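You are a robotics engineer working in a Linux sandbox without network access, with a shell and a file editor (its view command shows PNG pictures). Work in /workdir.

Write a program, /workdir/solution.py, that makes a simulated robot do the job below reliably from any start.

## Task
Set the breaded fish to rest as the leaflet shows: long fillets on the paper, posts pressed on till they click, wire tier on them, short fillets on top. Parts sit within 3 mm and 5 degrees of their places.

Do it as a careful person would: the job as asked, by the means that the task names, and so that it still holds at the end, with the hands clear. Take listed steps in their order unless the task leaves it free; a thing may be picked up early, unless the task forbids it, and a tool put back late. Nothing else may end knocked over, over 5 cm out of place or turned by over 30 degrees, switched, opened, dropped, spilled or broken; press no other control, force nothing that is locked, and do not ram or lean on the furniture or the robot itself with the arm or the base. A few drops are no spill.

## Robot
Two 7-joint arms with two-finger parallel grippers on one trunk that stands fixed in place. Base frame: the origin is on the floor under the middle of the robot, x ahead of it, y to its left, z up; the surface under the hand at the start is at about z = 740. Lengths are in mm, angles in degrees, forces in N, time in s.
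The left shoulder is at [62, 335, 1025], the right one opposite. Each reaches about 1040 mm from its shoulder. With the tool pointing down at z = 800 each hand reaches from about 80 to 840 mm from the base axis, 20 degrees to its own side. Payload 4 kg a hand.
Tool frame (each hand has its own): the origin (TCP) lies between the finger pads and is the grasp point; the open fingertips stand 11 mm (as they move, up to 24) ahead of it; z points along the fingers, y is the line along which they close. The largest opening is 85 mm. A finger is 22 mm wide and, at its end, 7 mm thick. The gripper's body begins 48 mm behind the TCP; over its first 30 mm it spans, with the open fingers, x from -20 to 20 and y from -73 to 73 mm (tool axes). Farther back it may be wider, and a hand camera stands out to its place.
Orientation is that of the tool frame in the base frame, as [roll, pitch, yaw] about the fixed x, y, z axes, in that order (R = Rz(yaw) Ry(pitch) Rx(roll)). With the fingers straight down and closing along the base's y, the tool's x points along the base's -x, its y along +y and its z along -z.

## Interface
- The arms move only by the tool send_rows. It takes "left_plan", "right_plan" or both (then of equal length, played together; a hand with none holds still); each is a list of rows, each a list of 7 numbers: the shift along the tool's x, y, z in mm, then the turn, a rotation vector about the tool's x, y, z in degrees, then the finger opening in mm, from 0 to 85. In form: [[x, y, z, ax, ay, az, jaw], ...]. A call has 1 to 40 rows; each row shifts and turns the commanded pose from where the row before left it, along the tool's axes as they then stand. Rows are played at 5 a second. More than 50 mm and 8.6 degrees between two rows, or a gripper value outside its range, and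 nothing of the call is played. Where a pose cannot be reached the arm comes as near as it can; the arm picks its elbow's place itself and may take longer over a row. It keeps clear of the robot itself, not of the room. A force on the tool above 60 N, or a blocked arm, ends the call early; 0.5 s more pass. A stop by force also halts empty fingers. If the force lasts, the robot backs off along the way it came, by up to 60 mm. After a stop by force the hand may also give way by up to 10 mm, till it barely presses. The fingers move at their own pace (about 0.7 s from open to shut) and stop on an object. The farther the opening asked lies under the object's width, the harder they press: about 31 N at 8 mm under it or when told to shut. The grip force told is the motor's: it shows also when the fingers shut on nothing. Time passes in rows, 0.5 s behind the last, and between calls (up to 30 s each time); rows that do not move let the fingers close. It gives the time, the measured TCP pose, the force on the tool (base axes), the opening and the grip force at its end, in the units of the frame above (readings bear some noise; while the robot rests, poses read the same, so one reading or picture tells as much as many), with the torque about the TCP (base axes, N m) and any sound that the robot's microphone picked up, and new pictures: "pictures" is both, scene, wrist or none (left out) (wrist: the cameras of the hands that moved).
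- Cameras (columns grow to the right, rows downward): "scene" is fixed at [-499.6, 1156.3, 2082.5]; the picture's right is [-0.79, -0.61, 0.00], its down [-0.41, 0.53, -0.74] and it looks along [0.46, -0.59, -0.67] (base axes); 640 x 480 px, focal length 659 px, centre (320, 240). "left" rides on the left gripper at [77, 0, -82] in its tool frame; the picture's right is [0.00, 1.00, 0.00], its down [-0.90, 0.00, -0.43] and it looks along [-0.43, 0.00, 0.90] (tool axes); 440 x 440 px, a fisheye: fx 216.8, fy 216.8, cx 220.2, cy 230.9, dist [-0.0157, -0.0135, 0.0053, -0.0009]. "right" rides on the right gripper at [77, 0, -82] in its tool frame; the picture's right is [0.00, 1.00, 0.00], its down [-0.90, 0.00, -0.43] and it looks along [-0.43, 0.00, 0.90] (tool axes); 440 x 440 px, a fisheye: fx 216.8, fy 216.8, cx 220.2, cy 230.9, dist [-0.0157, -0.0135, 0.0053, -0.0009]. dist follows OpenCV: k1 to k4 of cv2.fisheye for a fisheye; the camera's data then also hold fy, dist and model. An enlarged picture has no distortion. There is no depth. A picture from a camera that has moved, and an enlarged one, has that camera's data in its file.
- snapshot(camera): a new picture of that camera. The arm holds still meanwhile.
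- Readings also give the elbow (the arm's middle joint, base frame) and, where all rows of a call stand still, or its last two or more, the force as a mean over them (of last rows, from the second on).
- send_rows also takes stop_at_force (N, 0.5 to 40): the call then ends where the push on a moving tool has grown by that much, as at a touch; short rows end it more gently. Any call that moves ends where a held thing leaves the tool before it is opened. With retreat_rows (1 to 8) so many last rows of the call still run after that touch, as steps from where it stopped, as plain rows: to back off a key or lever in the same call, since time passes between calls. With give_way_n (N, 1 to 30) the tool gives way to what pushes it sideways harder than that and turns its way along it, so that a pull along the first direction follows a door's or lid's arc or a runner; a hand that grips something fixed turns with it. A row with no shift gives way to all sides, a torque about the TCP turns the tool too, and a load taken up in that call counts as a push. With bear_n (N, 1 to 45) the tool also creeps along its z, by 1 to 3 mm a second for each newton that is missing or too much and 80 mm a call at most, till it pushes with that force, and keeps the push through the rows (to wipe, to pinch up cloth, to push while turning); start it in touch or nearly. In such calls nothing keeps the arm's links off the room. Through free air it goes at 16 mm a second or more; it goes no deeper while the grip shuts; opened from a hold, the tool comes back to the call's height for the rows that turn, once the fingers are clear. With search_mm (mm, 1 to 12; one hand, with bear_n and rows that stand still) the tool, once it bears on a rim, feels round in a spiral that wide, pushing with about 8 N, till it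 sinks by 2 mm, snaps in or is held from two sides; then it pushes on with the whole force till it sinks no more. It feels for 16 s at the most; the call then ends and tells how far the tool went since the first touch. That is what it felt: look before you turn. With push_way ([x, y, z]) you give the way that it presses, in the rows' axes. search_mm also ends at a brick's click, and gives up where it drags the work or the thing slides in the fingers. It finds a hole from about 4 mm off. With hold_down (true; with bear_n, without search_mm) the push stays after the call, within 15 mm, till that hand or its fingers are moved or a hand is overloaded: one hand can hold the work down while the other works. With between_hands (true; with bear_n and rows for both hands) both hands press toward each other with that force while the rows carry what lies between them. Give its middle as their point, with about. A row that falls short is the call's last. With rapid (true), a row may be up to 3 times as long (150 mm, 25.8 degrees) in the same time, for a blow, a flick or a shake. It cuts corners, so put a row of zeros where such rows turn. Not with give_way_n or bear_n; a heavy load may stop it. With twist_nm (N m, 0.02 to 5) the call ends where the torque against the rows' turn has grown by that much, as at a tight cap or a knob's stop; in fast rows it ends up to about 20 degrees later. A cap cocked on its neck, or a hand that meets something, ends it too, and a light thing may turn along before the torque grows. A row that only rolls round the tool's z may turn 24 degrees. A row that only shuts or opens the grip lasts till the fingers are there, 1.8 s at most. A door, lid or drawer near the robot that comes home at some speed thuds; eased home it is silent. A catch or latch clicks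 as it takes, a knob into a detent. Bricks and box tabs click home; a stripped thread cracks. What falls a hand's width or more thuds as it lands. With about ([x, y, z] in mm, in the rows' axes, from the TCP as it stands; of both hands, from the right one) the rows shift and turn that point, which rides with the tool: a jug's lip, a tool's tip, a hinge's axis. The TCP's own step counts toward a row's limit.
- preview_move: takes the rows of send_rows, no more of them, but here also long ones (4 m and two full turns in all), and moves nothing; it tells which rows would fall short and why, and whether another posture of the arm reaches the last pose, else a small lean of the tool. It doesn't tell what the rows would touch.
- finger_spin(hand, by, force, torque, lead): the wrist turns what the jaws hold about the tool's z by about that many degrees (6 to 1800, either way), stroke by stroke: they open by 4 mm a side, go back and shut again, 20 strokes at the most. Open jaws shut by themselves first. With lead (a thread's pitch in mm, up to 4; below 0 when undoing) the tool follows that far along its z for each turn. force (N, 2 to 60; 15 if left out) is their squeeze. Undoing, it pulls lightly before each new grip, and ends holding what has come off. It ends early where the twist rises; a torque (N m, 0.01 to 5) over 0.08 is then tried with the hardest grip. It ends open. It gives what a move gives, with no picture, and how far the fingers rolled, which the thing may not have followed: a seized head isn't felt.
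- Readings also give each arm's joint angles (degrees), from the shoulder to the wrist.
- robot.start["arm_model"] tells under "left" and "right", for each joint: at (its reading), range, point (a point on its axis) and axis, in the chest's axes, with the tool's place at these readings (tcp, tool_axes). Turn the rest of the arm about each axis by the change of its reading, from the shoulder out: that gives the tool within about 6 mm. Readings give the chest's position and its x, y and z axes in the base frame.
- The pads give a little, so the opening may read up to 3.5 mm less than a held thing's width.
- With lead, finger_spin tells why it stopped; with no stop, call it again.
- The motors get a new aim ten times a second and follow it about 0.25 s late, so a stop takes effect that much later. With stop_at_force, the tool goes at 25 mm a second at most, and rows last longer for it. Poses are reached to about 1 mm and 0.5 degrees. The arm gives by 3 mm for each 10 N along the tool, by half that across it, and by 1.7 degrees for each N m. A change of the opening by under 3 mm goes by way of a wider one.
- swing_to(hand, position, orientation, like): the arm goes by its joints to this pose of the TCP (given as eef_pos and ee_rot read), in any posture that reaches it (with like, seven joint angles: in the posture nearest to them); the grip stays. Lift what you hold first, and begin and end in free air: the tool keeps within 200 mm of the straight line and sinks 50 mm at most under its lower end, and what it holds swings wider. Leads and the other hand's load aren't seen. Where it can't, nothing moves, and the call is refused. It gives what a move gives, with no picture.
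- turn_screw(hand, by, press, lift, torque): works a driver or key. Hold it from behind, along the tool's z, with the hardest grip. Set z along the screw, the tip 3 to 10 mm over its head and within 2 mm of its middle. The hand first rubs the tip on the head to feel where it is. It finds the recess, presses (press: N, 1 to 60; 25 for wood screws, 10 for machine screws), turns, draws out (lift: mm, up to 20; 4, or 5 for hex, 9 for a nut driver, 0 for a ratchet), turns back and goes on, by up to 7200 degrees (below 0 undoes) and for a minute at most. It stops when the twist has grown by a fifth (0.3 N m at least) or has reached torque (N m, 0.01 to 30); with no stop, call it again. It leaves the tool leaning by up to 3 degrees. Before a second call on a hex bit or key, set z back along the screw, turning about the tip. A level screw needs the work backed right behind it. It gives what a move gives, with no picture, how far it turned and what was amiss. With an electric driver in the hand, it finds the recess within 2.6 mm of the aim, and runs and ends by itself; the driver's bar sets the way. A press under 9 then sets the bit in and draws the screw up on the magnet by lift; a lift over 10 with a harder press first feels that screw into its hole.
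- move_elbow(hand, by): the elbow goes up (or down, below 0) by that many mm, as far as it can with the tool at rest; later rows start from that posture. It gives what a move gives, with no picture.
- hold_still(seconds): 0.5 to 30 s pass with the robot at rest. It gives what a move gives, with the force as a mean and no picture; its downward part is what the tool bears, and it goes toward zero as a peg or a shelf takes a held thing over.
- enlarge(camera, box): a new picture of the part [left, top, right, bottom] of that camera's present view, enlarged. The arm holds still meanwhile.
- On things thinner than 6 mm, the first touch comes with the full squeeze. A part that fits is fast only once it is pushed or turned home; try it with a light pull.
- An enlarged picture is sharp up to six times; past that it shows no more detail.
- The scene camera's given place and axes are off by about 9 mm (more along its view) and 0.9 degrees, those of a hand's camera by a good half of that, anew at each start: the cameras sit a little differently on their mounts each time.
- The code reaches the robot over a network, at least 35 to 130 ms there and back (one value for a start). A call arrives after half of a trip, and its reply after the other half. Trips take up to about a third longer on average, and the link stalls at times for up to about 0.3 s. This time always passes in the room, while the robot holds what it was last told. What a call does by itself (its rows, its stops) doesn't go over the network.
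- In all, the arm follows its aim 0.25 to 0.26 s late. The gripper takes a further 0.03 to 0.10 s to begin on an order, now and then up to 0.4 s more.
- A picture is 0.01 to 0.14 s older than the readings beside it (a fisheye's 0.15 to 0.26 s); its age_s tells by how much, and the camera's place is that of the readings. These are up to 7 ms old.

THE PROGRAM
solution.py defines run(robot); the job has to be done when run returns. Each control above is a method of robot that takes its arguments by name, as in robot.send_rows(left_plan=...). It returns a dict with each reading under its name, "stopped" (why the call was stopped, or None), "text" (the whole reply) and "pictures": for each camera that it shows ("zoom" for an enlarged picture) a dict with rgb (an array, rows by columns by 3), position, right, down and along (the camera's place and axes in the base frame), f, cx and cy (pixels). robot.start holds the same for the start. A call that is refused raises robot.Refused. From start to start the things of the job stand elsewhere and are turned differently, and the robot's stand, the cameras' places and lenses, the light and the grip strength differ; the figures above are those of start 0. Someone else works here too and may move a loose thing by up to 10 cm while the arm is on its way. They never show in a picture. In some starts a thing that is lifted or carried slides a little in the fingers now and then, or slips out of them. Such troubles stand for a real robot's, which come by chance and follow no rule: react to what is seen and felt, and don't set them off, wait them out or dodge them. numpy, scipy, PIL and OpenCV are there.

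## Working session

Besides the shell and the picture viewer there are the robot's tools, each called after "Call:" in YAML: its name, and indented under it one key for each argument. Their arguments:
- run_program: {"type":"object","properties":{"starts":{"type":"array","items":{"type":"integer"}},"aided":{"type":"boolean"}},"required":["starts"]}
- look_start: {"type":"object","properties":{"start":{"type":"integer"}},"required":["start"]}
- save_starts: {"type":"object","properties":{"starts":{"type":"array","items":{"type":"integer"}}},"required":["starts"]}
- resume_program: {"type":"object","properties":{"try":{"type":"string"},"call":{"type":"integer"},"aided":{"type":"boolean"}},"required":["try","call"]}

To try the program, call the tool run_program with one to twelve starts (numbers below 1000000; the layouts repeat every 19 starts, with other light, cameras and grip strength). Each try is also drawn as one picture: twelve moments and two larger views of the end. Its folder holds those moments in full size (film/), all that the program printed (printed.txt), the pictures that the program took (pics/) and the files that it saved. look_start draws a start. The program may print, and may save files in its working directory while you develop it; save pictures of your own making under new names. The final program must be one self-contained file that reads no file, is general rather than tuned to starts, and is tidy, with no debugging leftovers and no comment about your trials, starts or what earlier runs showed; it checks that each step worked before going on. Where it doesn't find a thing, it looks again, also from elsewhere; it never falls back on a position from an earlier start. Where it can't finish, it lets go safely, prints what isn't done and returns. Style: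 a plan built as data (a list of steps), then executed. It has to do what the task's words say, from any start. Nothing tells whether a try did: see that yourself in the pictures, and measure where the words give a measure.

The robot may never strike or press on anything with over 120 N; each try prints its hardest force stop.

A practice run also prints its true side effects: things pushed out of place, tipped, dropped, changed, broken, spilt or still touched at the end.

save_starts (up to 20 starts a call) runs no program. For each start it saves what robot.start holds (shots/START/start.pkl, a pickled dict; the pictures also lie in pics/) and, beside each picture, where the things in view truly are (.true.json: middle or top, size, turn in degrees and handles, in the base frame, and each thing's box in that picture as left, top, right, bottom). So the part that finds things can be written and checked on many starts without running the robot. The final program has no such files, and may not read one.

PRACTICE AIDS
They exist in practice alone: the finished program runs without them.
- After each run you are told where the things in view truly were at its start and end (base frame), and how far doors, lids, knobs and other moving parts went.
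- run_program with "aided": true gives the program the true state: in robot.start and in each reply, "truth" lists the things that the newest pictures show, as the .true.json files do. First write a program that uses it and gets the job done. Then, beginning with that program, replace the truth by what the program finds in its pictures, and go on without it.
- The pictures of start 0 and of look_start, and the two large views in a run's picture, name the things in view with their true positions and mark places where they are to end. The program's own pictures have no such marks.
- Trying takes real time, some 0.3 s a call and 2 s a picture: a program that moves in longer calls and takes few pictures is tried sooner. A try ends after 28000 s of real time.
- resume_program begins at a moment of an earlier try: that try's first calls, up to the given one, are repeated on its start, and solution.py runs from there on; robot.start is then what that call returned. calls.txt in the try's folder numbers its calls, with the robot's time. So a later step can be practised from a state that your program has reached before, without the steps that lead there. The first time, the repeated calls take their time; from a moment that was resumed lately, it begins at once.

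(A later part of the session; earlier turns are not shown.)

```bash
cd /workdir/dev; cat d_fit.py e_shapes.py
```

```text
# ---------------------------------------------------------------- fitting shapes to pictures

LEVEL = (0, 1, 5)
ANY_WAY = (0, 1, 2, 3, 4, 5)


@dataclass(eq=False)
class Part:
    """A convex piece of a thing."""
    points: np.ndarray
    tones: list             # weights of red, green and blue that give more on the part than beside it
    contrast: float = 0.02  # the fall in tone per mm that makes a fair edge
    hazy: float = 0.0       # the share of its outline that may show no edge

    def silhouette(self, eye, count):
        """Points spread evenly along the outline that is seen from the eye."""
        rays = self.points - eye
        ahead = unit(rays.mean(0))
        plane = rays @ np.linalg.svd(ahead[None])[2][1:].T / np.maximum(rays @ ahead, 1.0)[:, None]
        ring = cv2.convexHull(plane.astype(np.float32), returnPoints=False)[:, 0]
        ring = np.append(ring, ring[0])
        run = np.append(0.0, np.cumsum(np.linalg.norm(np.diff(plane[ring], axis=0), axis=1)))
        at = (np.arange(count) + 0.5) * run[-1] / count
        return np.stack([np.interp(at, run, column) for column in self.points[ring].T], 1)


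def outward(ring):
    """The outward normals of a closed line in a plane."""
    normals = unit(np.roll(ring, -1, 0) - np.roll(ring, 1, 0))[:, ::-1] * [1, -1]
    return normals * np.sign(np.sum(normals * (ring - ring.mean(0))))


def nudged(pose, change, free=ANY_WAY):
    """The pose shifted along, and turned about, those of its own six axes that are free."""
    full = np.zeros(6)
    full[list(free)] = change
    return pose @ shift(*full[:3]) @ turn(*full[3:])


class Outline:
    """The edges that one view shows near the outline that a part has at a pose."""

    COUNT = 72

    def __init__(self, view, part, pose, reach, screens):
        eye = apply(inverse(pose), view.camera[:3, 3])
        points = part.silhouette(eye, self.COUNT)
        seen = view.sees(apply(pose, points), screens=screens)
        pixels = view.project(apply(pose, points))
        normals, tangents = outward(pixels), np.roll(pixels, -1, 0) - np.roll(pixels, 1, 0)
        self.scale = view.focal[0] / np.linalg.norm(part.points.mean(0) - eye)
        self.pitch = max(0.5 / self.scale, 0.3)
        self.middle = int(reach / self.pitch) + 2
        self.steps = np.arange(-self.middle, self.middle + 1) * self.pitch
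        across = self.scale * self.steps[:, None] * normals[:, None]
        colours = np.mean([view.colours((pixels + k * tangents)[:, None] + across) for k in (-0.17, 0, 0.17)], 0)
        slopes = gaussian_filter1d(colours[seen], 2.0, axis=1, order=1, mode="nearest") / self.pitch
        fall = (-slopes @ np.transpose(part.tones)).max(-1)
        self.view, self.points, self.pixels, self.normals = view, points[seen], pixels[seen], normals[seen]
        self.fall, self.score = fall, fall / (np.abs(fall) + part.contrast)
        self.light = np.exp(gaussian_filter1d(colours[seen].mean(-1), 2.0, axis=1, mode="nearest"))

    def offsets(self, pose):
        """How far outward, in mm, the outline's points lie at another pose."""
        return np.sum((self.view.project(apply(pose, self.points)) - self.pixels) * self.normals, 1) / self.scale

    def support(self, offsets):
        """The strength of the edges at rows of such offsets."""
        columns = np.clip(np.rint(offsets / self.pitch).astype(int) + self.middle, 0, 2 * self.middle)
        return self.score[np.arange(len(self.score)), columns]

    def edges(self):
        """The offset of the strongest edge at each point, and a weight from 0 to 1 for it."""
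        rough = (self.fall * (1 - 0.5 * (self.steps / self.steps[-1]) ** 2)).argmax(1)
        linear = self.fall * self.light
        best = (linear * (np.abs(np.arange(len(self.steps)) - rough[:, None]) < 4))[:, 1:-1].argmax(1) + 1
        rows = np.arange(len(best))
        before, peak, after = (linear[rows, best + k] for k in (-1, 0, 1))
        bend = np.maximum(2 * peak - before - after, 1e-6)
        offsets = self.steps[best] + self.pitch * np.clip((after - before) / (2 * bend), -1, 1)
        return offsets, np.maximum(self.score[rows, best], 0.0)


def fit(parts, pose, views, free=LEVEL, reach=8.0, screens=()):
    """Move the pose till the parts' outlines lie on edges. Returns it and a quality up to 1."""
    size = max(np.linalg.norm(part.points, axis=1).max() for part in parts)
    units = np.array([1.0 if axis < 3 else min(57.3 / size, 1.5) for axis in free])
    tries = np.random.default_rng(0).uniform(-1, 1, (1500, len(free)))
    for span in (reach, reach / 2, 0.0, 0.0, 0.0):
        outlines = [Outline(view, part, pose, 1.5 * span + 2.5, screens) for view in views for part in parts]
        count = sum(len(outline.points) for outline in outlines)
        if count < 25:
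            return pose, 0.0
        slopes = [np.stack([o.offsets(nudged(pose, step, free)) for step in np.diag(units)]) for o in outlines]
        if span:
            votes = sum(o.support(span * tries @ slope).sum(1) for o, slope in zip(outlines, slopes))
            change = span * tries[votes.argmax()]
        else:
            offsets, weights = (np.concatenate(column) for column in zip(*(o.edges() for o in outlines)))
            slope, change = np.concatenate(slopes, 1), np.zeros(len(free))
            for _ in range(5):
                weighed = slope * weights / (1 + (change @ slope - offsets) ** 2)
                change = np.linalg.solve(weighed @ slope.T + 0.3 * np.eye(len(free)), weighed @ offsets)
        pose = nudged(pose, change * units, free)
    support = np.concatenate([o.support(change @ slope) for o, slope in zip(outlines, slopes)])
    skipped = int(parts[0].hazy * count)
    return pose, float(np.sort(support)[skipped:skipped + count // 3].mean())


def scan(parts, views, heights, yaws, low, high, most, inset=0.0, screens=()):
    """The likeliest places (x, y, yaw) of parts between two corners, by their outlines from above."""
    rings = [part.silhouette(1e4 * UP, 160)[:, :2] for part in parts]
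    cell = 2.0 if np.abs(rings).max() < 100 else 4.0
    xs, ys = (a + cell * np.arange(next_fast_len(int((b - a) / cell))) for a, b in zip(low, high))
    fields, total = np.zeros((len(parts), len(ys), len(xs)), np.complex64), 0.04 * len(heights)
    for view, height in itertools.product(views, heights):
        image, weight = view.overhead(xs, ys, height, screens)
        total = total + weight
        for field, part in zip(fields, parts):
            down, along = np.gradient(cv2.GaussianBlur(image @ np.float32(part.tones[0]), (0, 0), 0.8), cell)
            field -= weight * (along + 1j * down) / (np.hypot(along, down) + 0.4 * part.contrast)
    spectra = fft2(fields / total)
    best, best_yaw = np.full(fields.shape[1:], -1.0), np.zeros(fields.shape[1:])
    for yaw in yaws:
        kernels = np.zeros_like(fields)
        for kernel, ring in zip(kernels, rings):
            ring = ring @ turn(z=yaw)[:2, :2].T
            normals = outward(ring)
            bends = gaussian_filter1d(np.linalg.norm(normals - np.roll(normals, 1, 0), axis=1), 4, mode="wrap")
            weights = bends / bends.sum() + 0.7 / len(ring) if inset else np.ones(len(ring))
            cells = np.rint((ring - inset * normals) / cell).astype(int)
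            np.add.at(kernel, (cells[:, 1], cells[:, 0]), normals @ [1, 1j] * weights / weights.sum())
        score = ifft2((spectra * fft2(kernels).conj()).mean(0)).real
        best_yaw[score > best] = yaw
        best = np.maximum(best, score)
    places = []
    for _ in range(most):
        row, column = np.unravel_index(best.argmax(), best.shape)
        places.append((xs[column], ys[row], best_yaw[row, column]))
        cv2.circle(best, (int(column), int(row)), 9, -1.0, -1)
    return places


def dark_spots(views, low, high, known):
    """The middles (x, y) of small things that look black from every side, but for known black places."""
    cell = 2.0
    xs, ys = (np.arange(a, b, cell) for a, b in zip(low, high))
    images, weights = zip(*(view.overhead(xs, ys, TABLE + 16.0, ()) for view in views))
    useful = np.array(weights) > np.maximum(0.4 * np.max(weights, 0), 0.01)
    red = np.where(useful, np.array(images)[..., 0], 0.0).max(0)
    usual = np.percentile(red[red > 0], 70)
    red = cv2.GaussianBlur(np.where(red > 0, red, usual).astype(np.float32), (0, 0), 1.0)
    small, large = (cv2.getStructuringElement(cv2.MORPH_ELLIPSE, (size, size)) for size in (4, 17))
    surround = cv2.morphologyEx(red, cv2.MORPH_CLOSE, large)
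    darkness = (surround - red) * (surround > usual - 0.9) * ~known(lattice(xs, ys))
    spots = cv2.morphologyEx((darkness > 0.55).astype(np.uint8), cv2.MORPH_OPEN, small)
    count, labels, _, middles = cv2.connectedComponentsWithStats(spots)
    order = sorted(range(1, count), key=lambda label: -darkness[labels == label].sum())
    return [np.array(low) + cell * middles[label] for label in order]


def calibrate(arm, views, pan):
    """Find how the arm's camera sits on its mount, from views of the paper. False if they disagree."""
    def placed(values):
        arm.eye = nudged(eye, values[:6])
        return Thing(PAN, nudged(pan.pose, values[6:9], LEVEL))

    def errors(values):
        pose = placed(values).pose
        misses = [weight * (outline.offsets(pose) - offset + values[9] / outline.scale)
                  for outline, (offset, weight) in zip(outlines, edges)]
        return np.concatenate(misses + [values[:3] / 30, values[3:6] / 4, values[9:] * reach ** 2 / 3])

    eye, values = arm.eye, np.zeros(10)
    for reach in (18.0, 12.0, 8.0, 5.0, 3.0, 2.5):
        seen = placed(values)
        outlines = [Outline(view, PAN.parts[0], seen.pose, reach, [seen]) for view in views]
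        edges = [outline.edges() for outline in outlines]
        values = least_squares(errors, values, loss="soft_l1" if reach > 5 else "cauchy", f_scale=reach / 8).x
    misfits = [np.median(np.abs(offset) + 3 * (weight < 0.5)) for offset, weight in edges if len(offset) > 20]
    agreed = len(misfits) > 2 and np.percentile(misfits, 75) < 0.9
    pan.pose = placed(values * agreed).pose
    return agreed


# ---------------------------------------------------------------- the things of the job

TABLE = 740.0
PAPER, LINER, BOARD, SEAT, TIER_SEAT, WIRES = 6.4, 12.0, 8.0, 7.0, 62.5, 6.0  # heights of what things rest on
SLOTS = (-90.0, -30.0, 30.0, 90.0)  # along the pan, for either kind of fillet
STUDS = tuple(itertools.product((-140.0, 140.0), (83.0, -83.0)))

BRIGHT, DARK = [(0.33, 0.33, 0.33)], [(-0.33, -0.33, -0.33)]
WARM, COLD, RED = [(1.0, 0.0, -1.0)], [(-1.0, 0.0, 1.0)], [(0.6, -0.6, 0.0)]
GOLDEN = [(0.6, 1.0, -0.6), (0.6, 1.4, -2.0), (0.4, 0.6, 0.0)]


@dataclass(eq=False)
class Kind:
    name: str
    parts: list         # what the cameras see of it
    boxes: np.ndarray   # what is solid of it: low and high corners
    sure: float         # the quality of a fit from which it counts as seen
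    width: float = 0.0  # what the fingers read when they hold it

    @cached_property
    def cloud(self):
        """Points all over the solid boxes."""
        return np.concatenate([skin(box, 3.0 if np.abs(self.boxes).max() < 100 else 8.0) for box in self.boxes])


@dataclass(eq=False)
class Thing:
    kind: Kind
    pose: np.ndarray
    place: int = None  # the number of the place that it is given to
    laid: int = 0      # how often it has been set down there

    @property
    def fallen(self):
        return tilt_of(self.pose) > 20.0

    @property
    def cloud(self):
        return apply(self.pose, self.kind.cloud)

    def covers(self, points, half_x, half_y):
        """Which points lie over a rectangle round the thing's middle."""
        return (np.abs(apply(inverse(self.pose), points)[..., :2]) < [half_x, half_y]).all(-1)

    def overlaps(self, other):
        """Whether the two take up much the same room."""
        middles = [apply(thing.pose, thing.kind.boxes.mean(1)) for thing in (self, other)]
        return np.linalg.norm(middles[0][:, None] - middles[1], axis=2).min() < 19.0


def block(half_x, half_y, *heights):
    return np.array(list(itertools.product((-half_x, half_x), (-half_y, half_y), heights)), float)


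def lathe(*rings):
    """A round body from its rings along z: (radius, height)."""
    angles = np.linspace(0, 2 * np.pi, 24, endpoint=False)
    return np.array([(r * np.cos(a), r * np.sin(a), z) for r, z in rings for a in angles])


def walls(half_x, half_y, thickness, height):
    x, y = half_x - thickness, half_y - thickness
    return np.array([[[-half_x, y, 0], [half_x, half_y, height]], [[-half_x, -half_y, 0], [half_x, -y, height]],
                     [[x, -half_y, 0], [half_x, half_y, height]], [[-half_x, -half_y, 0], [-x, half_y, height]]])


def fillet_kind(name, sections):
    """A fillet from its rounded cross-sections, from head to tail: (y, left, right, bottom, top)."""
    angles = np.linspace(0, 2 * np.pi, 16, endpoint=False)
    across, up = (np.sign(v) * np.abs(v) ** (2 / 3) / 2 + 0.5 for v in (np.cos(angles), np.sin(angles)))
    points = [np.stack([left + (right - left) * across, np.full(16, y), low + (top - low) * up], 1)
              for y, left, right, low, top in sections]
    boxes = [[[(a[1] + b[1]) / 2, a[0], 0], [(a[2] + b[2]) / 2, b[0], max(a[4], b[4])]]
             for a, b in zip(sections, sections[1:])]
    return Kind(name, [Part(np.concatenate(points), GOLDEN)], np.array(boxes, float), 0.44, 38.5)


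LONG = fillet_kind("long fillet", [
    (-68.6, -2.7, 2.4, 4.8, 11.6), (-58.1, -16, 15.6, 1, 15.5), (-42.1, -21.4, 20.9, 0, 17.5),
    (-20.1, -19.7, 19.6, 0, 20.4), (7.9, -17.5, 18.2, 0, 19.9), (39.9, -16.4, 17.2, 0, 15),
    (61.9, -9.6, 11.8, 1, 13.1), (67.9, -7.7, 6.6, 1.9, 10.7)])
SHORT = fillet_kind("short fillet", [
    (-43.9, -0.5, 9.5, 7.8, 10.9), (-38.9, -9.9, 15.2, 0.9, 16.1), (-26, -19.4, 18.3, 0.9, 18.1),
    (-13.6, -19.7, 19.7, 3.2, 17.1), (5.7, -17.1, 17.2, 0.9, 16), (29.6, -13.5, 15.5, 0.2, 15.7),
    (35.9, -10.1, 14.6, 0.7, 12.3), (43.2, 2.5, 12.3, 2.9, 8.9)])
FILLETS = (LONG, SHORT)
PAN = Kind("pan", [Part(block(125.8, 93.9, PAPER), BRIGHT, 0.04, 0.25)], walls(162.5, 106, 5, 19.5), 0.5)
TRAY = Kind("tray", [Part(block(161.5, 173.5, 29.0), COLD, 0.02, 0.25), Part(block(146.5, 159, LINER), WARM)],
            walls(158, 170.5, 5, 32), 0.33)
POST = Kind("post", [Part(lathe((9.5, 0.7), (9.5, 55.5)), DARK, 0.1, 0.35)],
            np.array([[[-8, -8, 0], [8, 8, 55]], [[-3, -3, 55], [3, 3, 72]]], float), 0.45, 19.0)
PIN = Part(lathe((3.5, 55), (3.5, 66), (1.0, 72)), BRIGHT + COLD, 0.1)
FOOT = Part(lathe((9.5, 0.7), (9.5, 8)), DARK, 0.1, 0.5)
HANDLE = np.concatenate([block(6.4, 26.5, 32.3, 40.5), block(3.3, 29.6, 32.3, 40.5), block(3.3, 26.5, 29.2, 43.6)])
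TIER = Kind("tier", [Part(apply(shift(x), HANDLE), RED, 0.03, 0.25) for x in (-140, 140)],
            np.array([[[-150, -93, 0], [150, 93, WIRES]], [[-147, -40, 0], [-133, 40, 43]],
                      [[133, -40, 0], [147, 40, 43]]], float), 0.45, 13.5)
LEAFLET = Kind("leaflet", [Part(np.array([[x, y, 2.04 * y] for x in (-210, 210) for y in (0, 130)]), COLD, 0.02, 0.3)],
               np.array([[[-212, 13 * k, 26.5 * k], [212, 193 - 6 * k, 26.5 * (k + 1)]] for k in range(10)]), 0.3)
```

```bash
cd /workdir/dev; cat f_scene.py g_plan.py
```

```text
# ---------------------------------------------------------------- what stands on the table

WHOLE_TABLE = (190.0, -680.0), (920.0, 820.0)
ROOM = np.array([-380.0, 1150.0])  # the hands stay between these distances to the left of the tray's middle
TABLE_EDGE = 215.0                 # and the table begins this far before it
LYING = turn(y=82.0) @ shift(z=-27.5)


def nearest(views, pose, most=3):
    """The views that show a place best."""
    views = [view for view in views if view.sees(apply(pose, block(12, 12, 10))).mean() > 0.7] or list(views)
    views.sort(key=lambda view: apart(view.camera, pose))
    return [view for view in views[:most] if apart(view.camera, pose) < apart(views[0].camera, pose) + 170.0]


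def stray(kind, a, b):
    """How far any point of a thing lies from itself at two poses."""
    return np.linalg.norm(apply(a, kind.cloud) - apply(b, kind.cloud), axis=1).max()


def around(pose, distance):
    return pose[:2, 3] - distance, pose[:2, 3] + distance


class Relief:
    """How high the things stand, mm by mm, each taken as wider than it is by a spare margin."""

    LOW, SIZE = np.array([100.0, -800.0]), np.array([1000, 1800])

    def __init__(self, things, room, spare):
        right, left = np.clip(room - self.LOW[1], 1, self.SIZE[1] - 1).astype(int)
        self.heights = np.full(self.SIZE[::-1], np.inf, np.float32)
        self.heights[right:left] = TABLE
        slabs = [apply(thing.pose, skin(box + np.outer([-spare, spare], [1, 1, 0]), np.inf))
                 for thing in things for box in thing.kind.boxes]
        for slab in sorted(slabs, key=lambda corners: corners[:, 2].max()):
            ring = cv2.convexHull(np.rint(16 * (slab[:, :2] - self.LOW)).astype(np.int32))
            cv2.fillConvexPoly(self.heights, ring, float(slab[:, 2].max()), shift=4)

    def hits(self, points):
        """How many of the points lie in or under something."""
        columns, rows = np.clip(np.rint(points[:, :2] - self.LOW).astype(int), 0, self.SIZE - 1).T
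        return np.count_nonzero(points[:, 2] < self.heights[rows, columns])

    def admits(self, tool, jaw):
        """Whether the hand can come straight down to this pose."""
        cloud = hand_cloud(round(jaw))
        points = apply(tool, cloud)
        return not self.hits(points) and points[cloud[:, 2] < -40.0, 2].min() > TABLE + 14.0


class Scene:
    """The things that have been found, and the ways to find them."""

    def __init__(self, things=()):
        self.things = list(things)
        self.doubted = []  # things that a near look did not bear out
        self.snags = []    # poses of the tool that the fingers could not get down to

    def all(self, *kinds):
        return [thing for thing in self.things if thing.kind in kinds]

    def one(self, kind, place=None):
        return next((thing for thing in self.all(kind) if place in (None, thing.place)), None)

    @property
    def missing(self):
        return [kind for kind, count in ((LONG, 4), (POST, 4), (TIER, 1), (SHORT, 4)) if len(self.all(kind)) < count]

    @property
    def screens(self):
        return self.all(TRAY, PAN)

    @property
    def ceiling(self):
        """The height above which a hand or its load passes over everything but the leaflet."""
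        return max([TABLE + 80.0] + [t.cloud[:, 2].max() for t in self.things if t.kind is not LEAFLET]) + 22.0

    def spot(self, kind, number):
        """The pose of a place in the frame of the pan."""
        if kind is POST:
            return shift(*STUDS[number], SEAT)
        if kind is TIER:
            return shift(z=TIER_SEAT)
        if kind is LONG:
            return shift(SLOTS[number], 0.0, PAPER)
        play = inverse(self.one(PAN).pose) @ (self.one(TIER, 0) or self.one(PAN)).pose
        return shift(SLOTS[number] + play[0, 3] / 2, play[1, 3] / 2, TIER_SEAT + WIRES)

    def support(self, x, y):
        """The height at which a fillet rests there."""
        tier, pan, tray = self.one(TIER, 0), self.one(PAN), self.one(TRAY)
        floors = ((tier, 150, 93, TIER_SEAT + WIRES), (pan, 160, 104, PAPER), (tray, 157, 170, LINER))
        return TABLE + next((z for thing, a, b, z in floors if thing and thing.covers([x, y, 0.0], a, b)), 0.0)

    def relief(self, without=None, spare=1.0):
        room = ROOM + (self.one(TRAY).pose[1, 3] if self.one(TRAY) else -205.0)
        return Relief([thing for thing in self.things if thing is not without], room, spare)

    # -- finding

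    def find_large(self, kind, views, area=WHOLE_TABLE):
        """Look for the pan, the tray, the tier or the leaflet, and note where it is."""
        parts, height, yaws, most = kind.parts, kind.parts[0].points[:, 2].mean(), range(-224, -44, 2), 4
        if kind is LEAFLET:
            parts, height, yaws, most = [Part(block(210, 15, 0.0), COLD)], 5.0, range(-130, -49, 3), 25
        feet = [TABLE + BOARD, TABLE + TIER_SEAT] if kind is TIER else [TABLE]
        screens, fits = self.all(TRAY) if kind is LEAFLET else (), []
        for foot in feet if self.one(POST, len(STUDS) - 1) else feet[:1]:
            for x, y, yaw in scan(parts, views, [foot + height], yaws, *area, most, screens=screens):
                pose = flat(x, y, foot, yaw) @ shift(y=-15.0 * (kind is LEAFLET))
                fits.append(self.weigh(Thing(kind, pose), nearest(views, pose, 4)))
        pose, quality = max(fits, key=lambda found: found[1])
        if quality < kind.sure:
            return None
        if not self.one(kind):
            self.things.append(Thing(kind, pose))
        thing = self.one(kind)
        thing.pose = pose if pose[:, 0] @ thing.pose[:, 0] > 0.0 else pose @ turn(z=180.0)
        return thing

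    def weigh(self, thing, views):
        """Like refit, for a large thing at a rough place, and for cameras that may not yet agree."""
        kind = thing.kind
        pose, quality = self.refit(thing, views, 14.0)
        if kind is TIER:
            return pose, min(fit([handle], pose, views, (2,), 1.0)[1] for handle in kind.parts)
        screens = self.all(TRAY) if kind is LEAFLET else [thing] * (kind is PAN)
        whole = [replace(part, hazy=0.1) for part in kind.parts]
        alone = np.mean(sorted(fit(whole, pose, [view], (0, 1, 2, 5), 9.0, screens)[1] for view in views)[-2:])
        return pose, (max(quality, alone) + alone) / 2

    def refit(self, thing, views, reach=7.0):
        """The pose near the known one that fits these views best, and its quality."""
        kind, pose, free = thing.kind, thing.pose, LEVEL
        parts, screens = kind.parts, [other for other in self.screens if other.kind is not kind]
        if kind is PAN:
            screens = [thing]
        elif kind is TIER:
            free = (0, 1, 2, 4, 5) if len(views) > 1 and thing.place is None else LEVEL
        elif kind is POST and thing.fallen:
            parts, free, screens = parts + [PIN], (0, 1, 2, 3, 4) if len(views) > 1 else (0, 1, 2), self.all(TRAY)
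        elif kind is POST:
            free = (0, 1)
            if len(views) > 1:
                pose = fit(parts, pose, views, (0, 1, 2), reach, screens)[0]
                x, y, z = pose[:3, 3]
                pose = raised(pose, min(self.support(x, y) - z, TABLE + BOARD - z, key=abs))
        return fit(parts, pose, views, free, reach, screens)

    def either_way(self, fillet, views):
        """Like refit, but the fillet may also lie the other way round."""
        turned = Thing(fillet.kind, fillet.pose @ turn(z=180.0))
        return max(self.refit(fillet, views), self.refit(turned, views), key=lambda found: found[1])

    def fillets_in(self, views, area, most):
        """What looks like a fillet in the area, with its quality."""
        found = []
        for kind, level in itertools.product((LONG, SHORT), [10.0] + [TIER_SEAT] * bool(self.one(TIER, 0))):
            for x, y, yaw in scan(kind.parts, views, [TABLE + level + 8.0], range(0, 360, 8), *area, most, 2.5):
                pose = flat(x, y, self.support(x, y), yaw)
                if abs(pose[2, 3] - TABLE - level) < 25.0:
                    pose, quality = self.either_way(Thing(kind, pose), nearest(views, pose))
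                    found.append((Thing(kind, pose), quality + 0.04 * (kind is LONG)))
        return found

    def posts_in(self, views, area):
        """What looks like a standing or a fallen post in the area, with its quality."""
        def known(points):
            rims = [(PAN, (167, 111), (122, 90)), (TRAY, (166, 178), (141, 154))]
            hidden = [t.covers(points, *out) & ~t.covers(points, *inner) for k, out, inner in rims for t in self.all(k)]
            return np.any(hidden + [self.on_leaflet(points)], 0)

        feet = [place[:2] for place in scan(POST.parts, views, [TABLE + 4.0], [0.0], *area, 8)]
        spots = [spot for spot in dark_spots(views, *area, known)[:14] if np.hypot(*(feet - spot).T).min() > 6.0]
        found = []
        for x, y in [foot for foot in feet if not known([*foot, TABLE])] + spots:
            near = nearest(views, shift(x, y, TABLE + 20.0), 4)
            pose, quality = self.refit(Thing(POST, shift(x, y, self.support(x, y) + 3.0)), near, 9.0)
            if quality < POST.sure:
                guesses = [flat(x, y, self.support(x, y) + 13.0, yaw) @ LYING for yaw in range(0, 360, 30)]
                fits = sorted((self.refit(Thing(POST, guess), near, 12.0) for guess in guesses), key=lambda f: -f[1])
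                fits = [self.refit(Thing(POST, guess), near) for guess, _ in fits[:3]]
                pose, quality = max([(pose, quality)] + [(p, q - 0.08) for p, q in fits], key=lambda each: each[1])
            found.append((Thing(POST, pose), quality - 0.1 * (len(near) < 2)))
        return found

    def on_leaflet(self, points):
        leaflet = self.one(LEAFLET)
        if not leaflet:
            return np.zeros(np.shape(points)[:-1], bool)
        return Thing(LEAFLET, leaflet.pose @ shift(y=200.0)).covers(points, 235, 208)

    def admit(self, found, strict):
        """Note those of the things found that are new, the surest first."""
        def doubted(thing):
            return any(map(thing.overlaps, self.doubted))

        def rank(thing, quality):
            on_wires = thing.pose[2, 3] > TABLE + TIER_SEAT  # it may be what shows through from below
            return 0.2 * doubted(thing) + 0.15 * on_wires - quality

        for thing, quality in sorted(found, key=lambda each: rank(*each)):
            new = not any(map(thing.overlaps, self.all(POST, *FILLETS)))
            wanted = len(self.all(thing.kind)) < 4 and not self.on_leaflet(thing.pose[:3, 3])
            sure = quality > thing.kind.sure + 0.06 and not doubted(thing)
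            if new and wanted and (sure if strict else quality > thing.kind.sure - 0.04):
                self.things.append(thing)

    def take_stock(self, views, strict):
        """Find anew everything that is not on the stand."""
        self.things = [thing for thing in self.things if thing.place is not None or thing.kind in (PAN, TRAY, LEAFLET)]
        for kind in (TRAY, LEAFLET) if self.one(TIER, 0) else (TRAY, LEAFLET, TIER):
            self.find_large(kind, views)
        self.admit(self.fillets_in(views, WHOLE_TABLE, 16), strict)
        if POST in self.missing:
            self.admit(self.posts_in(views, WHOLE_TABLE), strict)

    def confirm(self, thing, views):
        """Bring a thing's pose up to date where it is plainly seen near its known place."""
        pose, quality = (self.either_way if thing.kind in FILLETS else self.refit)(thing, views)
        if quality > thing.kind.sure + 0.05:
            thing.pose = pose
        return quality > thing.kind.sure + 0.05

    def follow(self, thing, views):
        """Look for a thing at and round its known place. False if it is gone."""
        kind, area = thing.kind, around(thing.pose, 190.0)
        if self.confirm(thing, views):
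            return True
        if kind in (PAN, TIER):
            return bool(self.find_large(kind, views, around(thing.pose, 330.0)))
        others = [other for other in self.all(LONG, SHORT, POST) if other is not thing]
        found = self.fillets_in(views, area, 10) if kind in FILLETS else self.posts_in(views, area)
        fits = [(new.pose, quality) for new, quality in found if new.kind is kind and not any(map(new.overlaps, others))]
        pose, quality = self.refit(thing, views)
        pose, quality = max(fits + [(pose, quality + 0.07)], key=lambda each: each[1])
        if quality > kind.sure:
            thing.pose = pose
        return quality > kind.sure

    def move_stand(self, change):
        """Note that the pan has moved, and with it all that has been set on it."""
        for thing in self.things:
            if thing.kind is PAN or thing.place is not None:
                thing.pose = change @ thing.pose


# ---------------------------------------------------------------- choosing how to grip

@dataclass
class Move:
    """One way to take a thing to a spot on the pan."""
    arm: Arm
    grip: np.ndarray  # the tool's pose in the thing's frame
    jaw: float        # the opening with which the fingers come down
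    spot: np.ndarray  # where it goes, in the frame of the pan
    cost: float
    final: bool = True


LET_GO = {LONG: 46.0, SHORT: 46.0, POST: 40.0, TIER: 34.0}
TURNS = [turn(z=yaw) for yaw in range(0, 360, 15)]


@cache
def fillet_grips(kind):
    """The grips across a fillet: cost, the tool's pose and the opening, the best first."""
    options = []
    for yaw, lean, along, jaw in itertools.product((90, -90), (0, 14, -14, 26, -26), (0, 1, -1, 2, -2), (58, 52, 47)):
        tool, tip = pointing(yaw, lean), fingertip(kind.width)
        height = 2.3 - apply(tool, block(11, 0, tip))[:, 2].min()
        middle = along * kind.boxes[-1, 1, 1] / 6.0 - 2.0
        grip = shift(0.0, middle - (tip - 7.0) * tool[1, 2], height) @ tool
        options.append((abs(lean) / 6 + 1.2 * along ** 2 + (58 - jaw) / 5, grip, float(jaw)))
    return sorted(options, key=lambda option: option[0])


class Planner:
    """Works out how one thing can be moved among the others as they stand."""

    def __init__(self, scene, arms, thing):
        self.scene, self.arms, self.thing = scene, arms, thing
        self.pan, self.ceiling = scene.one(PAN).pose, scene.ceiling
        self.tight, self.wide = scene.relief(thing, 0.8), scene.relief(thing, 4.0)

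    def hover(self, pose, grip):
        """The tool's pose when the thing has been lifted over everything."""
        return raised(pose @ grip, max(self.ceiling - pose[2, 3], 55.0))

    def usable(self, arm, pose, grip, jaw, relief=None):
        """Whether the hand can come straight down to this grip on the thing at this pose."""
        tool = pose @ grip
        return (all(apart(tool, other.park) > 280.0 for other in self.arms if other is not arm)
                and all(sum(mismatch(tool, snag)) > 6.0 for snag in self.scene.snags)
                and (relief or self.tight).admits(tool, jaw) and arm.room(tool, self.hover(pose, grip)) > 0.0)

    def crowding(self, pose):
        return self.wide.hits(apply(raised(pose, 1.0), self.thing.kind.cloud))

    def best(self, place):
        """The next move of the thing toward a place, or None."""
        goal = self.scene.spot(self.thing.kind, place)
        return {POST: self.post_move, TIER: self.tier_move}.get(self.thing.kind, self.fillet_route)(goal)

    def fillet_move(self, pose, spot):
        target, let_go = self.pan @ spot, LET_GO[self.thing.kind]
        if self.crowding(target):
            return None
        for cost, grip, jaw in fillet_grips(self.thing.kind):
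            if self.tight.admits(pose @ grip, jaw) and self.tight.admits(target @ grip, let_go):
                arms = [arm for arm in self.arms
                        if self.usable(arm, pose, grip, jaw) and self.usable(arm, target, grip, let_go)]
                if arms:
                    return Move(arms[0], grip, jaw, spot, cost + (not self.wide.admits(pose @ grip, jaw)))
        return None

    def fillet_route(self, goal):
        """Straight to the goal, or else to a free place from which the fillet can be passed on."""
        move = self.fillet_move(self.thing.pose, goal)
        for number, yaw in itertools.product((3, 2, 1, 0), (0.0, 180.0)):
            stop = self.scene.spot(self.thing.kind, number) @ turn(z=yaw)
            if not move and self.fillet_move(self.pan @ stop, goal):
                move = self.fillet_move(self.thing.pose, stop)
                move = move and replace(move, cost=move.cost + 20.0, final=False)
        return move

    def aside(self):
        """A move to a free place in the tray, or None."""
        tray = inverse(self.pan) @ self.scene.one(TRAY).pose
        for x, y, yaw in itertools.product((-80, -15, 50, 100), (80, 0, -80), (0, 180)):
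            spot = tray @ flat(x, y, LINER, yaw)
            move = self.fillet_move(self.thing.pose, spot)
            if move and self.wide.admits(self.pan @ spot @ move.grip, 60.0):
                return replace(move, final=False)
        return None

    def drag(self):
        """How to slide a hemmed-in fillet to where the fingers fit round it, or None."""
        pose, grips = self.thing.pose, [grip for _, grip, _ in fillet_grips(self.thing.kind)[:2]]
        tray, now = self.scene.one(TRAY).pose, self.crowding(pose)
        foremost = min(tray[0, 3] - TABLE_EDGE + 30.0, pose[0, 3] - 2.5)
        for distance in (25.0, 45.0, 70.0, 100.0, 140.0, 190.0, 240.0):
            options = []
            for rotation in TURNS:
                step = distance * (tray @ rotation)[:3, 1]
                end = shift(*step) @ pose
                if end[0, 3] > foremost and any(self.wide.admits(end @ grip, 60.0) for grip in grips):
                    way = [self.crowding(shift(*(share * step)) @ pose) for share in np.arange(1, 9) / 8]
                    if max(way) <= 1.2 * now:
                        options.append((sum(way), end))
            options.sort(key=lambda option: option[0])
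            for lean, (_, end), arm, yaw in itertools.product((0, 20, -20), options, self.arms, (90, -90, 0, 180)):
                grip = shift(0.0, -4.0, 20.0) @ pointing(yaw, lean) @ shift(z=-fingertip(0.0))
                if self.usable(arm, pose, grip, 0.0) and self.usable(arm, end, grip, 0.0):
                    return Move(arm, grip, 0.0, inverse(self.pan) @ end, 40.0 + distance, False)
        return None

    def post_move(self, stud):
        """A post may be turned about its own axis; a fallen one is gripped askew and so stood up."""
        pose = self.thing.pose
        floor = self.scene.support(*pose[:2, 3]) + 0.8
        if self.thing.fallen:
            skyward = np.degrees(np.arctan2(pose[2, 1], pose[2, 0]))
            turns, leans = (turn(z=skyward), turn(z=skyward + 180.0)), (35.0, 45.0, -25.0, 55.0, -35.0, 65.0)
            ways = itertools.product((30.0, 22.0, 40.0), (13.0, 18.0, 22.0), (36.0, 28.0), [self.tight])
        else:
            turns, leans = TURNS, (0.0, 12.0, 22.0, -12.0, 32.0)
            ways = (37.0, 11.0, 48.0, self.wide), (37.0, 11.0, 34.0, self.tight), (45.0, 11.0, 30.0, self.tight)
        for lean, (height, back, jaw, relief), arm in itertools.product(leans, ways, self.arms):
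            tool = pointing(0.0, lean)
            hold = shift(*(height * UP - back * tool[:3, 2])) @ tool
            grips = [rotation @ hold for rotation in turns]
            grips = [grip for grip in grips if self.usable(arm, pose, grip, jaw, relief)
                     and apply(pose @ grip, block(11, 0, fingertip(POST.width)))[:, 2].min() > floor]
            ends = [stud @ rotation @ hold for rotation in TURNS * bool(grips)
                    if self.usable(arm, self.pan @ stud @ rotation, hold, LET_GO[POST], self.wide)]
            if ends:
                first = np.array([arm.posture(pose @ grip) for grip in grips])[:, None]
                last = np.array([arm.posture(self.pan @ end) for end in ends])[None]
                effort = (np.abs(first[..., 1] - arm.joints[6]) + np.abs(last[..., 1] - first[..., 1])) / 20.0
                effort -= np.minimum(first[..., 0], 15.0) + np.minimum(last[..., 0], 15.0)
                grip, end = np.unravel_index(effort.argmin(), effort.shape)
                cost = abs(lean) / 6 + apart(pose, self.pan @ stud) / 100 - tilt_of(pose)
                return Move(arm, grips[grip], jaw, ends[end] @ inverse(grips[grip]), cost)
        return None

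    def tier_move(self, seat):
        """The tier is held by either handle and may go on either way round."""
        pose, options = self.thing.pose, []
        for arm, x, yaw, lean, way in itertools.product(self.arms, (-140, 140), (90, -90), (0, 15, -15, 28, -28), (0, 180)):
            tool, spot = pointing(yaw, lean), seat @ turn(z=way)
            grip = shift(*(np.array([x, 0.0, 36.0]) - 11.0 * tool[:3, 2])) @ tool
            if all(self.usable(arm, at, grip, 40.0, self.wide) for at in (pose, self.pan @ spot)):
                start, end = (raised(self.hover(at, grip), 25.0) for at in (pose, self.pan @ spot))
                swing = abs(arm.sweep(start, end, arm.posture(start)[1]))
                room = arm.room(*arm.way(start, end, inverse(grip)))
                far_side = max(-arm.outward * (end[1, 3] - self.pan[1, 3]), 0.0)
                options.append(Move(arm, grip, 40.0, spot, swing / 20 + abs(lean) / 3 - min(room, 10.0) + far_side / 10))
        return min(options, key=lambda move: move.cost, default=None)
```

```bash
cd /workdir/dev; cat h_job.py | head -270
```

```text
# ---------------------------------------------------------------- doing the job

# Where the hands look from: x, y, z, yaw and lean. The second round is for what the first one missed.
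ROUNDS = (
    [(400, -465, 960, 20, 0), (580, -465, 1000, 180, 15), (580, -220, 1000, 180, 15), (400, -220, 960, -20, 0),
     (400, 570, 960, -5, 0), (580, 560, 1000, 180, 15), (580, 300, 1000, 180, 15), (580, 40, 1000, 180, 15),
     (400, 40, 960, 0, 0), (410, 350, 960, 43, 0)],
    [(x, y, 910, 90, 15) for y in (-410, -250, -90, 70, 230, 390, 550) for x in (350, 510, 670)],
)
OVERLOOK = shift(400.0, -260.0, 1060.0) @ pointing(60.0)  # where the right hand ends, while the left one is parked
NEAR = 50.0  # the height of the last look before the fingers go down
DROOP = 3.0  # by about this angle the tier sags when it hangs by one handle


class Lost(Trouble):
    """A thing is not where it should be; the table has to be looked over again."""


@dataclass
class Held:
    arm: Arm
    thing: Thing      # its pose is where it was taken from
    load: np.ndarray  # its pose in the tool frame


class Job:
    """The steps of the job. Each returns whether its aim is now met, and may be called again."""

    def __init__(self, robot):
        readings = dict(robot.start)
        self.arms = [Arm(robot, side, readings) for side in ("right", "left")]
        self.scene, self.views, self.held = Scene(), [], None
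        self.lost = False  # whether the table has to be looked over again

    # -- moving

    def holds(self, arm):
        return self.held if self.held and self.held.arm is arm else None

    def other(self, arm):
        return self.arms[arm is self.arms[0]]

    def surroundings(self, arm):
        """The scene that an arm has to keep clear of, with what the other arm holds."""
        held = self.holds(self.other(arm))
        return Scene(self.scene.things + ([Thing(held.thing.kind, held.arm.pose @ held.load)] if held else []))

    def travel(self, arm, goal):
        """Take the hand, and what it holds, over all things and round the leaflet to a pose."""
        held = self.holds(arm)
        cloud, load = hand_cloud(round(max(arm.jaw, arm.width))), held and held.load
        if held:
            cloud = np.concatenate([cloud, apply(load, held.thing.kind.cloud)])
        pace = 30.0 if held else 45.0
        if apart(arm.aim, goal) < 15.0 and mismatch(arm.aim, goal)[1] < 12.0:
            return arm.move(goal, pace=pace, load=load)
        scene, other = self.surroundings(arm), self.other(arm)
        relief, ceiling = scene.relief(spare=5.0), scene.ceiling + (20.0 if held and held.thing.kind is TIER else 0.0)
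        ends = [raised(pose, max(ceiling - apply(pose, cloud)[:, 2].min(), 0.0)) for pose in (arm.aim, goal)]
        routes = []
        for share in (0.0, 0.25, 0.5, 0.8):
            vias = [shift(*(share * ([440.0, 150.0 * arm.outward] - end[:2, 3])), 30.0 * share) @ end for end in ends]
            route = [ends[0], *vias, ends[1]] if share else ends
            way = [pose for start, end in zip(route, route[1:]) for pose in arm.way(start, end, load)[1:-1]]
            if not any(relief.hits(apply(pose, cloud)) for pose in way):
                gap = min(arm.gap(pose, other, other.aim) for pose in way)
                routes.append((min(arm.room(*way), gap - 170.0, 0.0) - share, route))
                if routes[-1][0] >= -share:
                    break
        if not routes:
            raise Trouble(f"no free way for the {arm.side} hand")
        stops = [arm.aim, *max(routes, key=lambda route: route[0])[1], goal]
        arm.move(*(b for a, b in zip(stops, stops[1:]) if sum(mismatch(a, b)) > 0.01 or b is goal), pace=pace, load=load)

    def go(self, arm, goal):
        """Travel once the other arm, if it is idle, is out of the way."""
        other = self.other(arm)
        if not self.holds(other) and apart(other.aim, other.park) > 20.0:
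            self.park(other)
        self.travel(arm, goal)

    def park(self, arm):
        self.travel(arm, arm.park)
        arm.straighten()

    def free(self, arm, poses):
        """Those of the poses at which the hand can stand in free air."""
        scene, other = self.surroundings(arm), self.other(arm)
        relief, lowest = scene.relief(spare=12.0), scene.ceiling + (55.0 if self.holds(arm) else 15.0)
        waiting = other.aim if self.holds(other) else other.park
        return [pose for pose in poses if pose[2, 3] > lowest and arm.room(pose) > 2.0
                and arm.gap(pose, other, waiting) > 240.0 and relief.admits(pose, OPEN)]

    def look(self, arm, pose):
        if not self.holds(arm):
            arm.jaw = OPEN
        self.go(arm, pose)
        return arm.snapshot()

    # -- looking

    def look_round(self, stations):
        views = []
        for x, y, z, yaw, lean in stations:
            arm = self.arms[y > 0]
            views += [self.look(arm, pose) for pose in self.free(arm, [shift(x, y, z) @ pointing(yaw, lean)])]
        return views

    def get_ready(self):
        for arm in self.arms:
            arm.jaw = OPEN
            arm.straighten()
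            self.park(arm)
        return True

    def find_fixtures(self):
        """Find the pan, the tray and the leaflet."""
        self.views = self.look_round(ROUNDS[0])
        for kind in (PAN, TRAY, LEAFLET):
            if not self.scene.find_large(kind, self.views):
                raise Trouble(f"the {kind.name} was not found")
        return True

    def views_round(self, arm, point, count):
        """Views of a point in ways that differ as much as may be."""
        aims = point, point + 80.0 * unit((arm.shoulder - point) * [1, 1, 0])
        looks = itertools.product(aims, range(0, 360, 30), (-12, 5, 22, 40), (210, 260, 320))
        poses = self.free(arm, [arm.looking(*look) for look in looks])
        if len(poses) < count:
            raise Trouble("there is no place to look from")
        cameras = np.array(poses) @ arm.eye
        marks = np.hstack([cameras[:, :3, 0], cameras[:, :3, 3] / [250.0, 250.0, 80.0]])
        chosen = [cameras[:, 2, 2].argmin()]
        while len(chosen) < count:
            chosen.append(np.linalg.norm(marks[:, None] - marks[chosen], axis=2).min(1).argmax())
        return [self.look(arm, poses[index]) for index in sorted(chosen, key=lambda i: arm.posture(poses[i])[1])]

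    def calibrate_camera(self, number):
        arm, pan = self.arms[number], self.scene.one(PAN)
        views = self.views_round(arm, apply(pan.pose, PAPER * UP), 8)
        earlier = [view for view in self.views if view.arm is arm and apart(view.camera, pan.pose) < 350.0]
        if not calibrate(arm, earlier + views, pan):
            self.views = []
            self.scene.find_large(PAN, views[-2:], around(pan.pose, 330.0))
            raise Trouble("the views of the pan do not agree")
        return True

    def find_parts(self):
        """Find every part that is not yet on the stand, looking again from nearer for what is missing."""
        scene, views, self.views = self.scene, self.views, []
        for number, stations in enumerate(ROUNDS):
            views = views if views and not number else views + self.look_round(stations)
            scene.take_stock(views, strict=not number)
            if not scene.missing:
                self.lost = False
                return True
        raise Lost("not found: " + ", ".join(kind.name for kind in scene.missing))

    def side_views(self, arm, point, distances=(280, 340)):
        """Two views of a point from directions well apart."""
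        looks = itertools.product(range(0, 360, 30), (-15, 10, 35, 55), distances)
        poses = self.free(arm, [arm.looking(point, *look) for look in looks])
        if len(poses) < 2:
            raise Trouble("there is no place to look from")
        sights = np.array([(pose @ arm.eye)[:3, 2] for pose in poses])
        rolls = np.array([arm.posture(pose)[1] for pose in poses])
        effort = 3.0 * np.abs(sights @ sights.T - 0.7) + sights[:, 2] + sights[:, None, 2]
        effort += (np.abs(rolls - arm.joints[6])[:, None] + np.abs(rolls - rolls[:, None])) / 900.0
        return [self.look(arm, poses[index]) for index in np.unravel_index(effort.argmin(), effort.shape)]

    def watch(self, thing, arm):
        """Bring a thing's pose up to date, from where the hand is or else from higher up. Returns the views."""
        views = [arm.snapshot()]
        if not self.scene.confirm(thing, views):
            views = self.side_views(arm, thing.pose[:3, 3])
            if not self.scene.follow(thing, views):
                raise self.give_up(thing)
        return views

    def give_up(self, thing):
        self.scene.things.remove(thing)
        self.scene.doubted.append(thing)
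        return Lost(f"a {thing.kind.name} is not where it was")

    def check_stand(self, arm, views):
        """See by the pan, or by the tier once that is on, that the stand has not moved; else measure it anew."""
        scene = self.scene
        mark = scene.one(TIER, 0) or scene.one(PAN)
        known = mark.pose
        pose, quality = scene.refit(mark, views, 4.0)
        if quality > mark.kind.sure and stray(mark.kind, pose, known) < 2.5:
            pose = towards(known, known, pose, 0.15)
        elif scene.follow(mark, self.side_views(arm, known[:3, 3])):
            scene.confirm(mark, self.views_round(arm, mark.pose[:3, 3], 4))
            pose, mark.pose = mark.pose, known
        else:
            raise Trouble(f"the {mark.kind.name} is not to be seen")
        if mark.kind is TIER and stray(TIER, pose, known) < 5.0:
            mark.pose = pose
        else:
            scene.move_stand(pose @ inverse(known))

    # -- taking and setting down

    def choose(self, kind, place):
        """The part for a place and its next move."""
        scene = self.scene
        things = [thing for thing in scene.all(kind) if thing.place == place]
        things = things or [thing for thing in scene.all(kind) if thing.place is None]
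        if not things:
            raise Lost(f"no {kind.name} is in sight")
        planners = [Planner(scene, self.arms, thing) for thing in things]
        options = [(planner.best(place), planner.thing) for planner in planners]
        if kind in FILLETS and not any(move for move, _ in options):
            options = [(planner.drag(), planner.thing) for planner in planners]
        options = [option for option in options if option[0]]
        if not options:
            raise Lost(f"the hands cannot get at a {kind.name}")
        return min(options, key=lambda each: each[0].cost - 30.0 * scene.one(PAN).covers(each[1].pose[:3, 3], 175, 120))

    def approach(self, thing, move):
        """Bring the hand over its grip, looking on the way. False if the move no longer suits what is seen."""
        scene, arm, planned = self.scene, move.arm, thing.pose
        views = self.side_views(arm, planned[:3, 3], (200, 250)) if thing.fallen else []
        for height in (max(scene.ceiling - planned[2, 3], NEAR) + 20.0, NEAR):
            arm.jaw = move.jaw
            self.go(arm, raised(thing.pose @ move.grip, height))
            views += self.watch(thing, arm)
            distance, angle = mismatch(planned, thing.pose)
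            if distance > 8.0 or angle > 10.0 or not scene.relief(thing, 0.0).admits(thing.pose @ move.grip, move.jaw):
                return False
        if thing.kind not in FILLETS:
            pose, quality = scene.refit(thing, views, 4.0)
            thing.pose = pose if quality > thing.kind.sure - 0.1 else thing.pose
        if apart(arm.aim, thing.pose @ move.grip) > 5.0:
            arm.jaw = move.jaw
            self.go(arm, raised(thing.pose @ move.grip, NEAR))
        arm.ease(thing.pose @ move.grip, (40.0, 32.0))
        return True

    def take(self, thing, move):
        """Grip the thing and lift it. False if the move has to be planned anew."""
        arm, kind = move.arm, thing.kind
        if not self.approach(thing, move):
            return False
        tool = thing.pose @ move.grip
        if arm.lower(arm.pose[2, 3] - tool[2, 3], 5.0)["stopped"]:
            if arm.pose[2, 3] > tool[2, 3] + 3.0:
                self.scene.snags.append(tool)
                raise Lost("the fingers came down on something")
            arm.move(raised(arm.aim, 3.5))
        arm.grip(max(kind.width - 16.0, 0.0))
        if abs(arm.width - kind.width) > 6.0:
            raise Lost(f"the fingers did not close on a {kind.name}")
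        self.scene.things.remove(thing)
        self.held = Held(arm, thing, inverse(arm.pose) @ thing.pose)
        if kind is POST:
            self.held.load[1, 3] = 0.0
        arm.move(raised(arm.aim, 25.0), pace=10.0)
        if arm.weight > (7.0 if kind is TIER else 3.0):
            self.scene.snags.append(tool)
            raise Lost(f"something else came up with a {kind.name}")
        return True

    def see_load(self, views, reach=8.0):
        """Measure how the thing lies in the fingers."""
        arm, kind, load = self.held.arm, self.held.thing.kind, self.held.load
        if arm.width < kind.width - 7.0:
            raise Lost(f"a {kind.name} slipped out of the fingers")
        if kind is POST:
```

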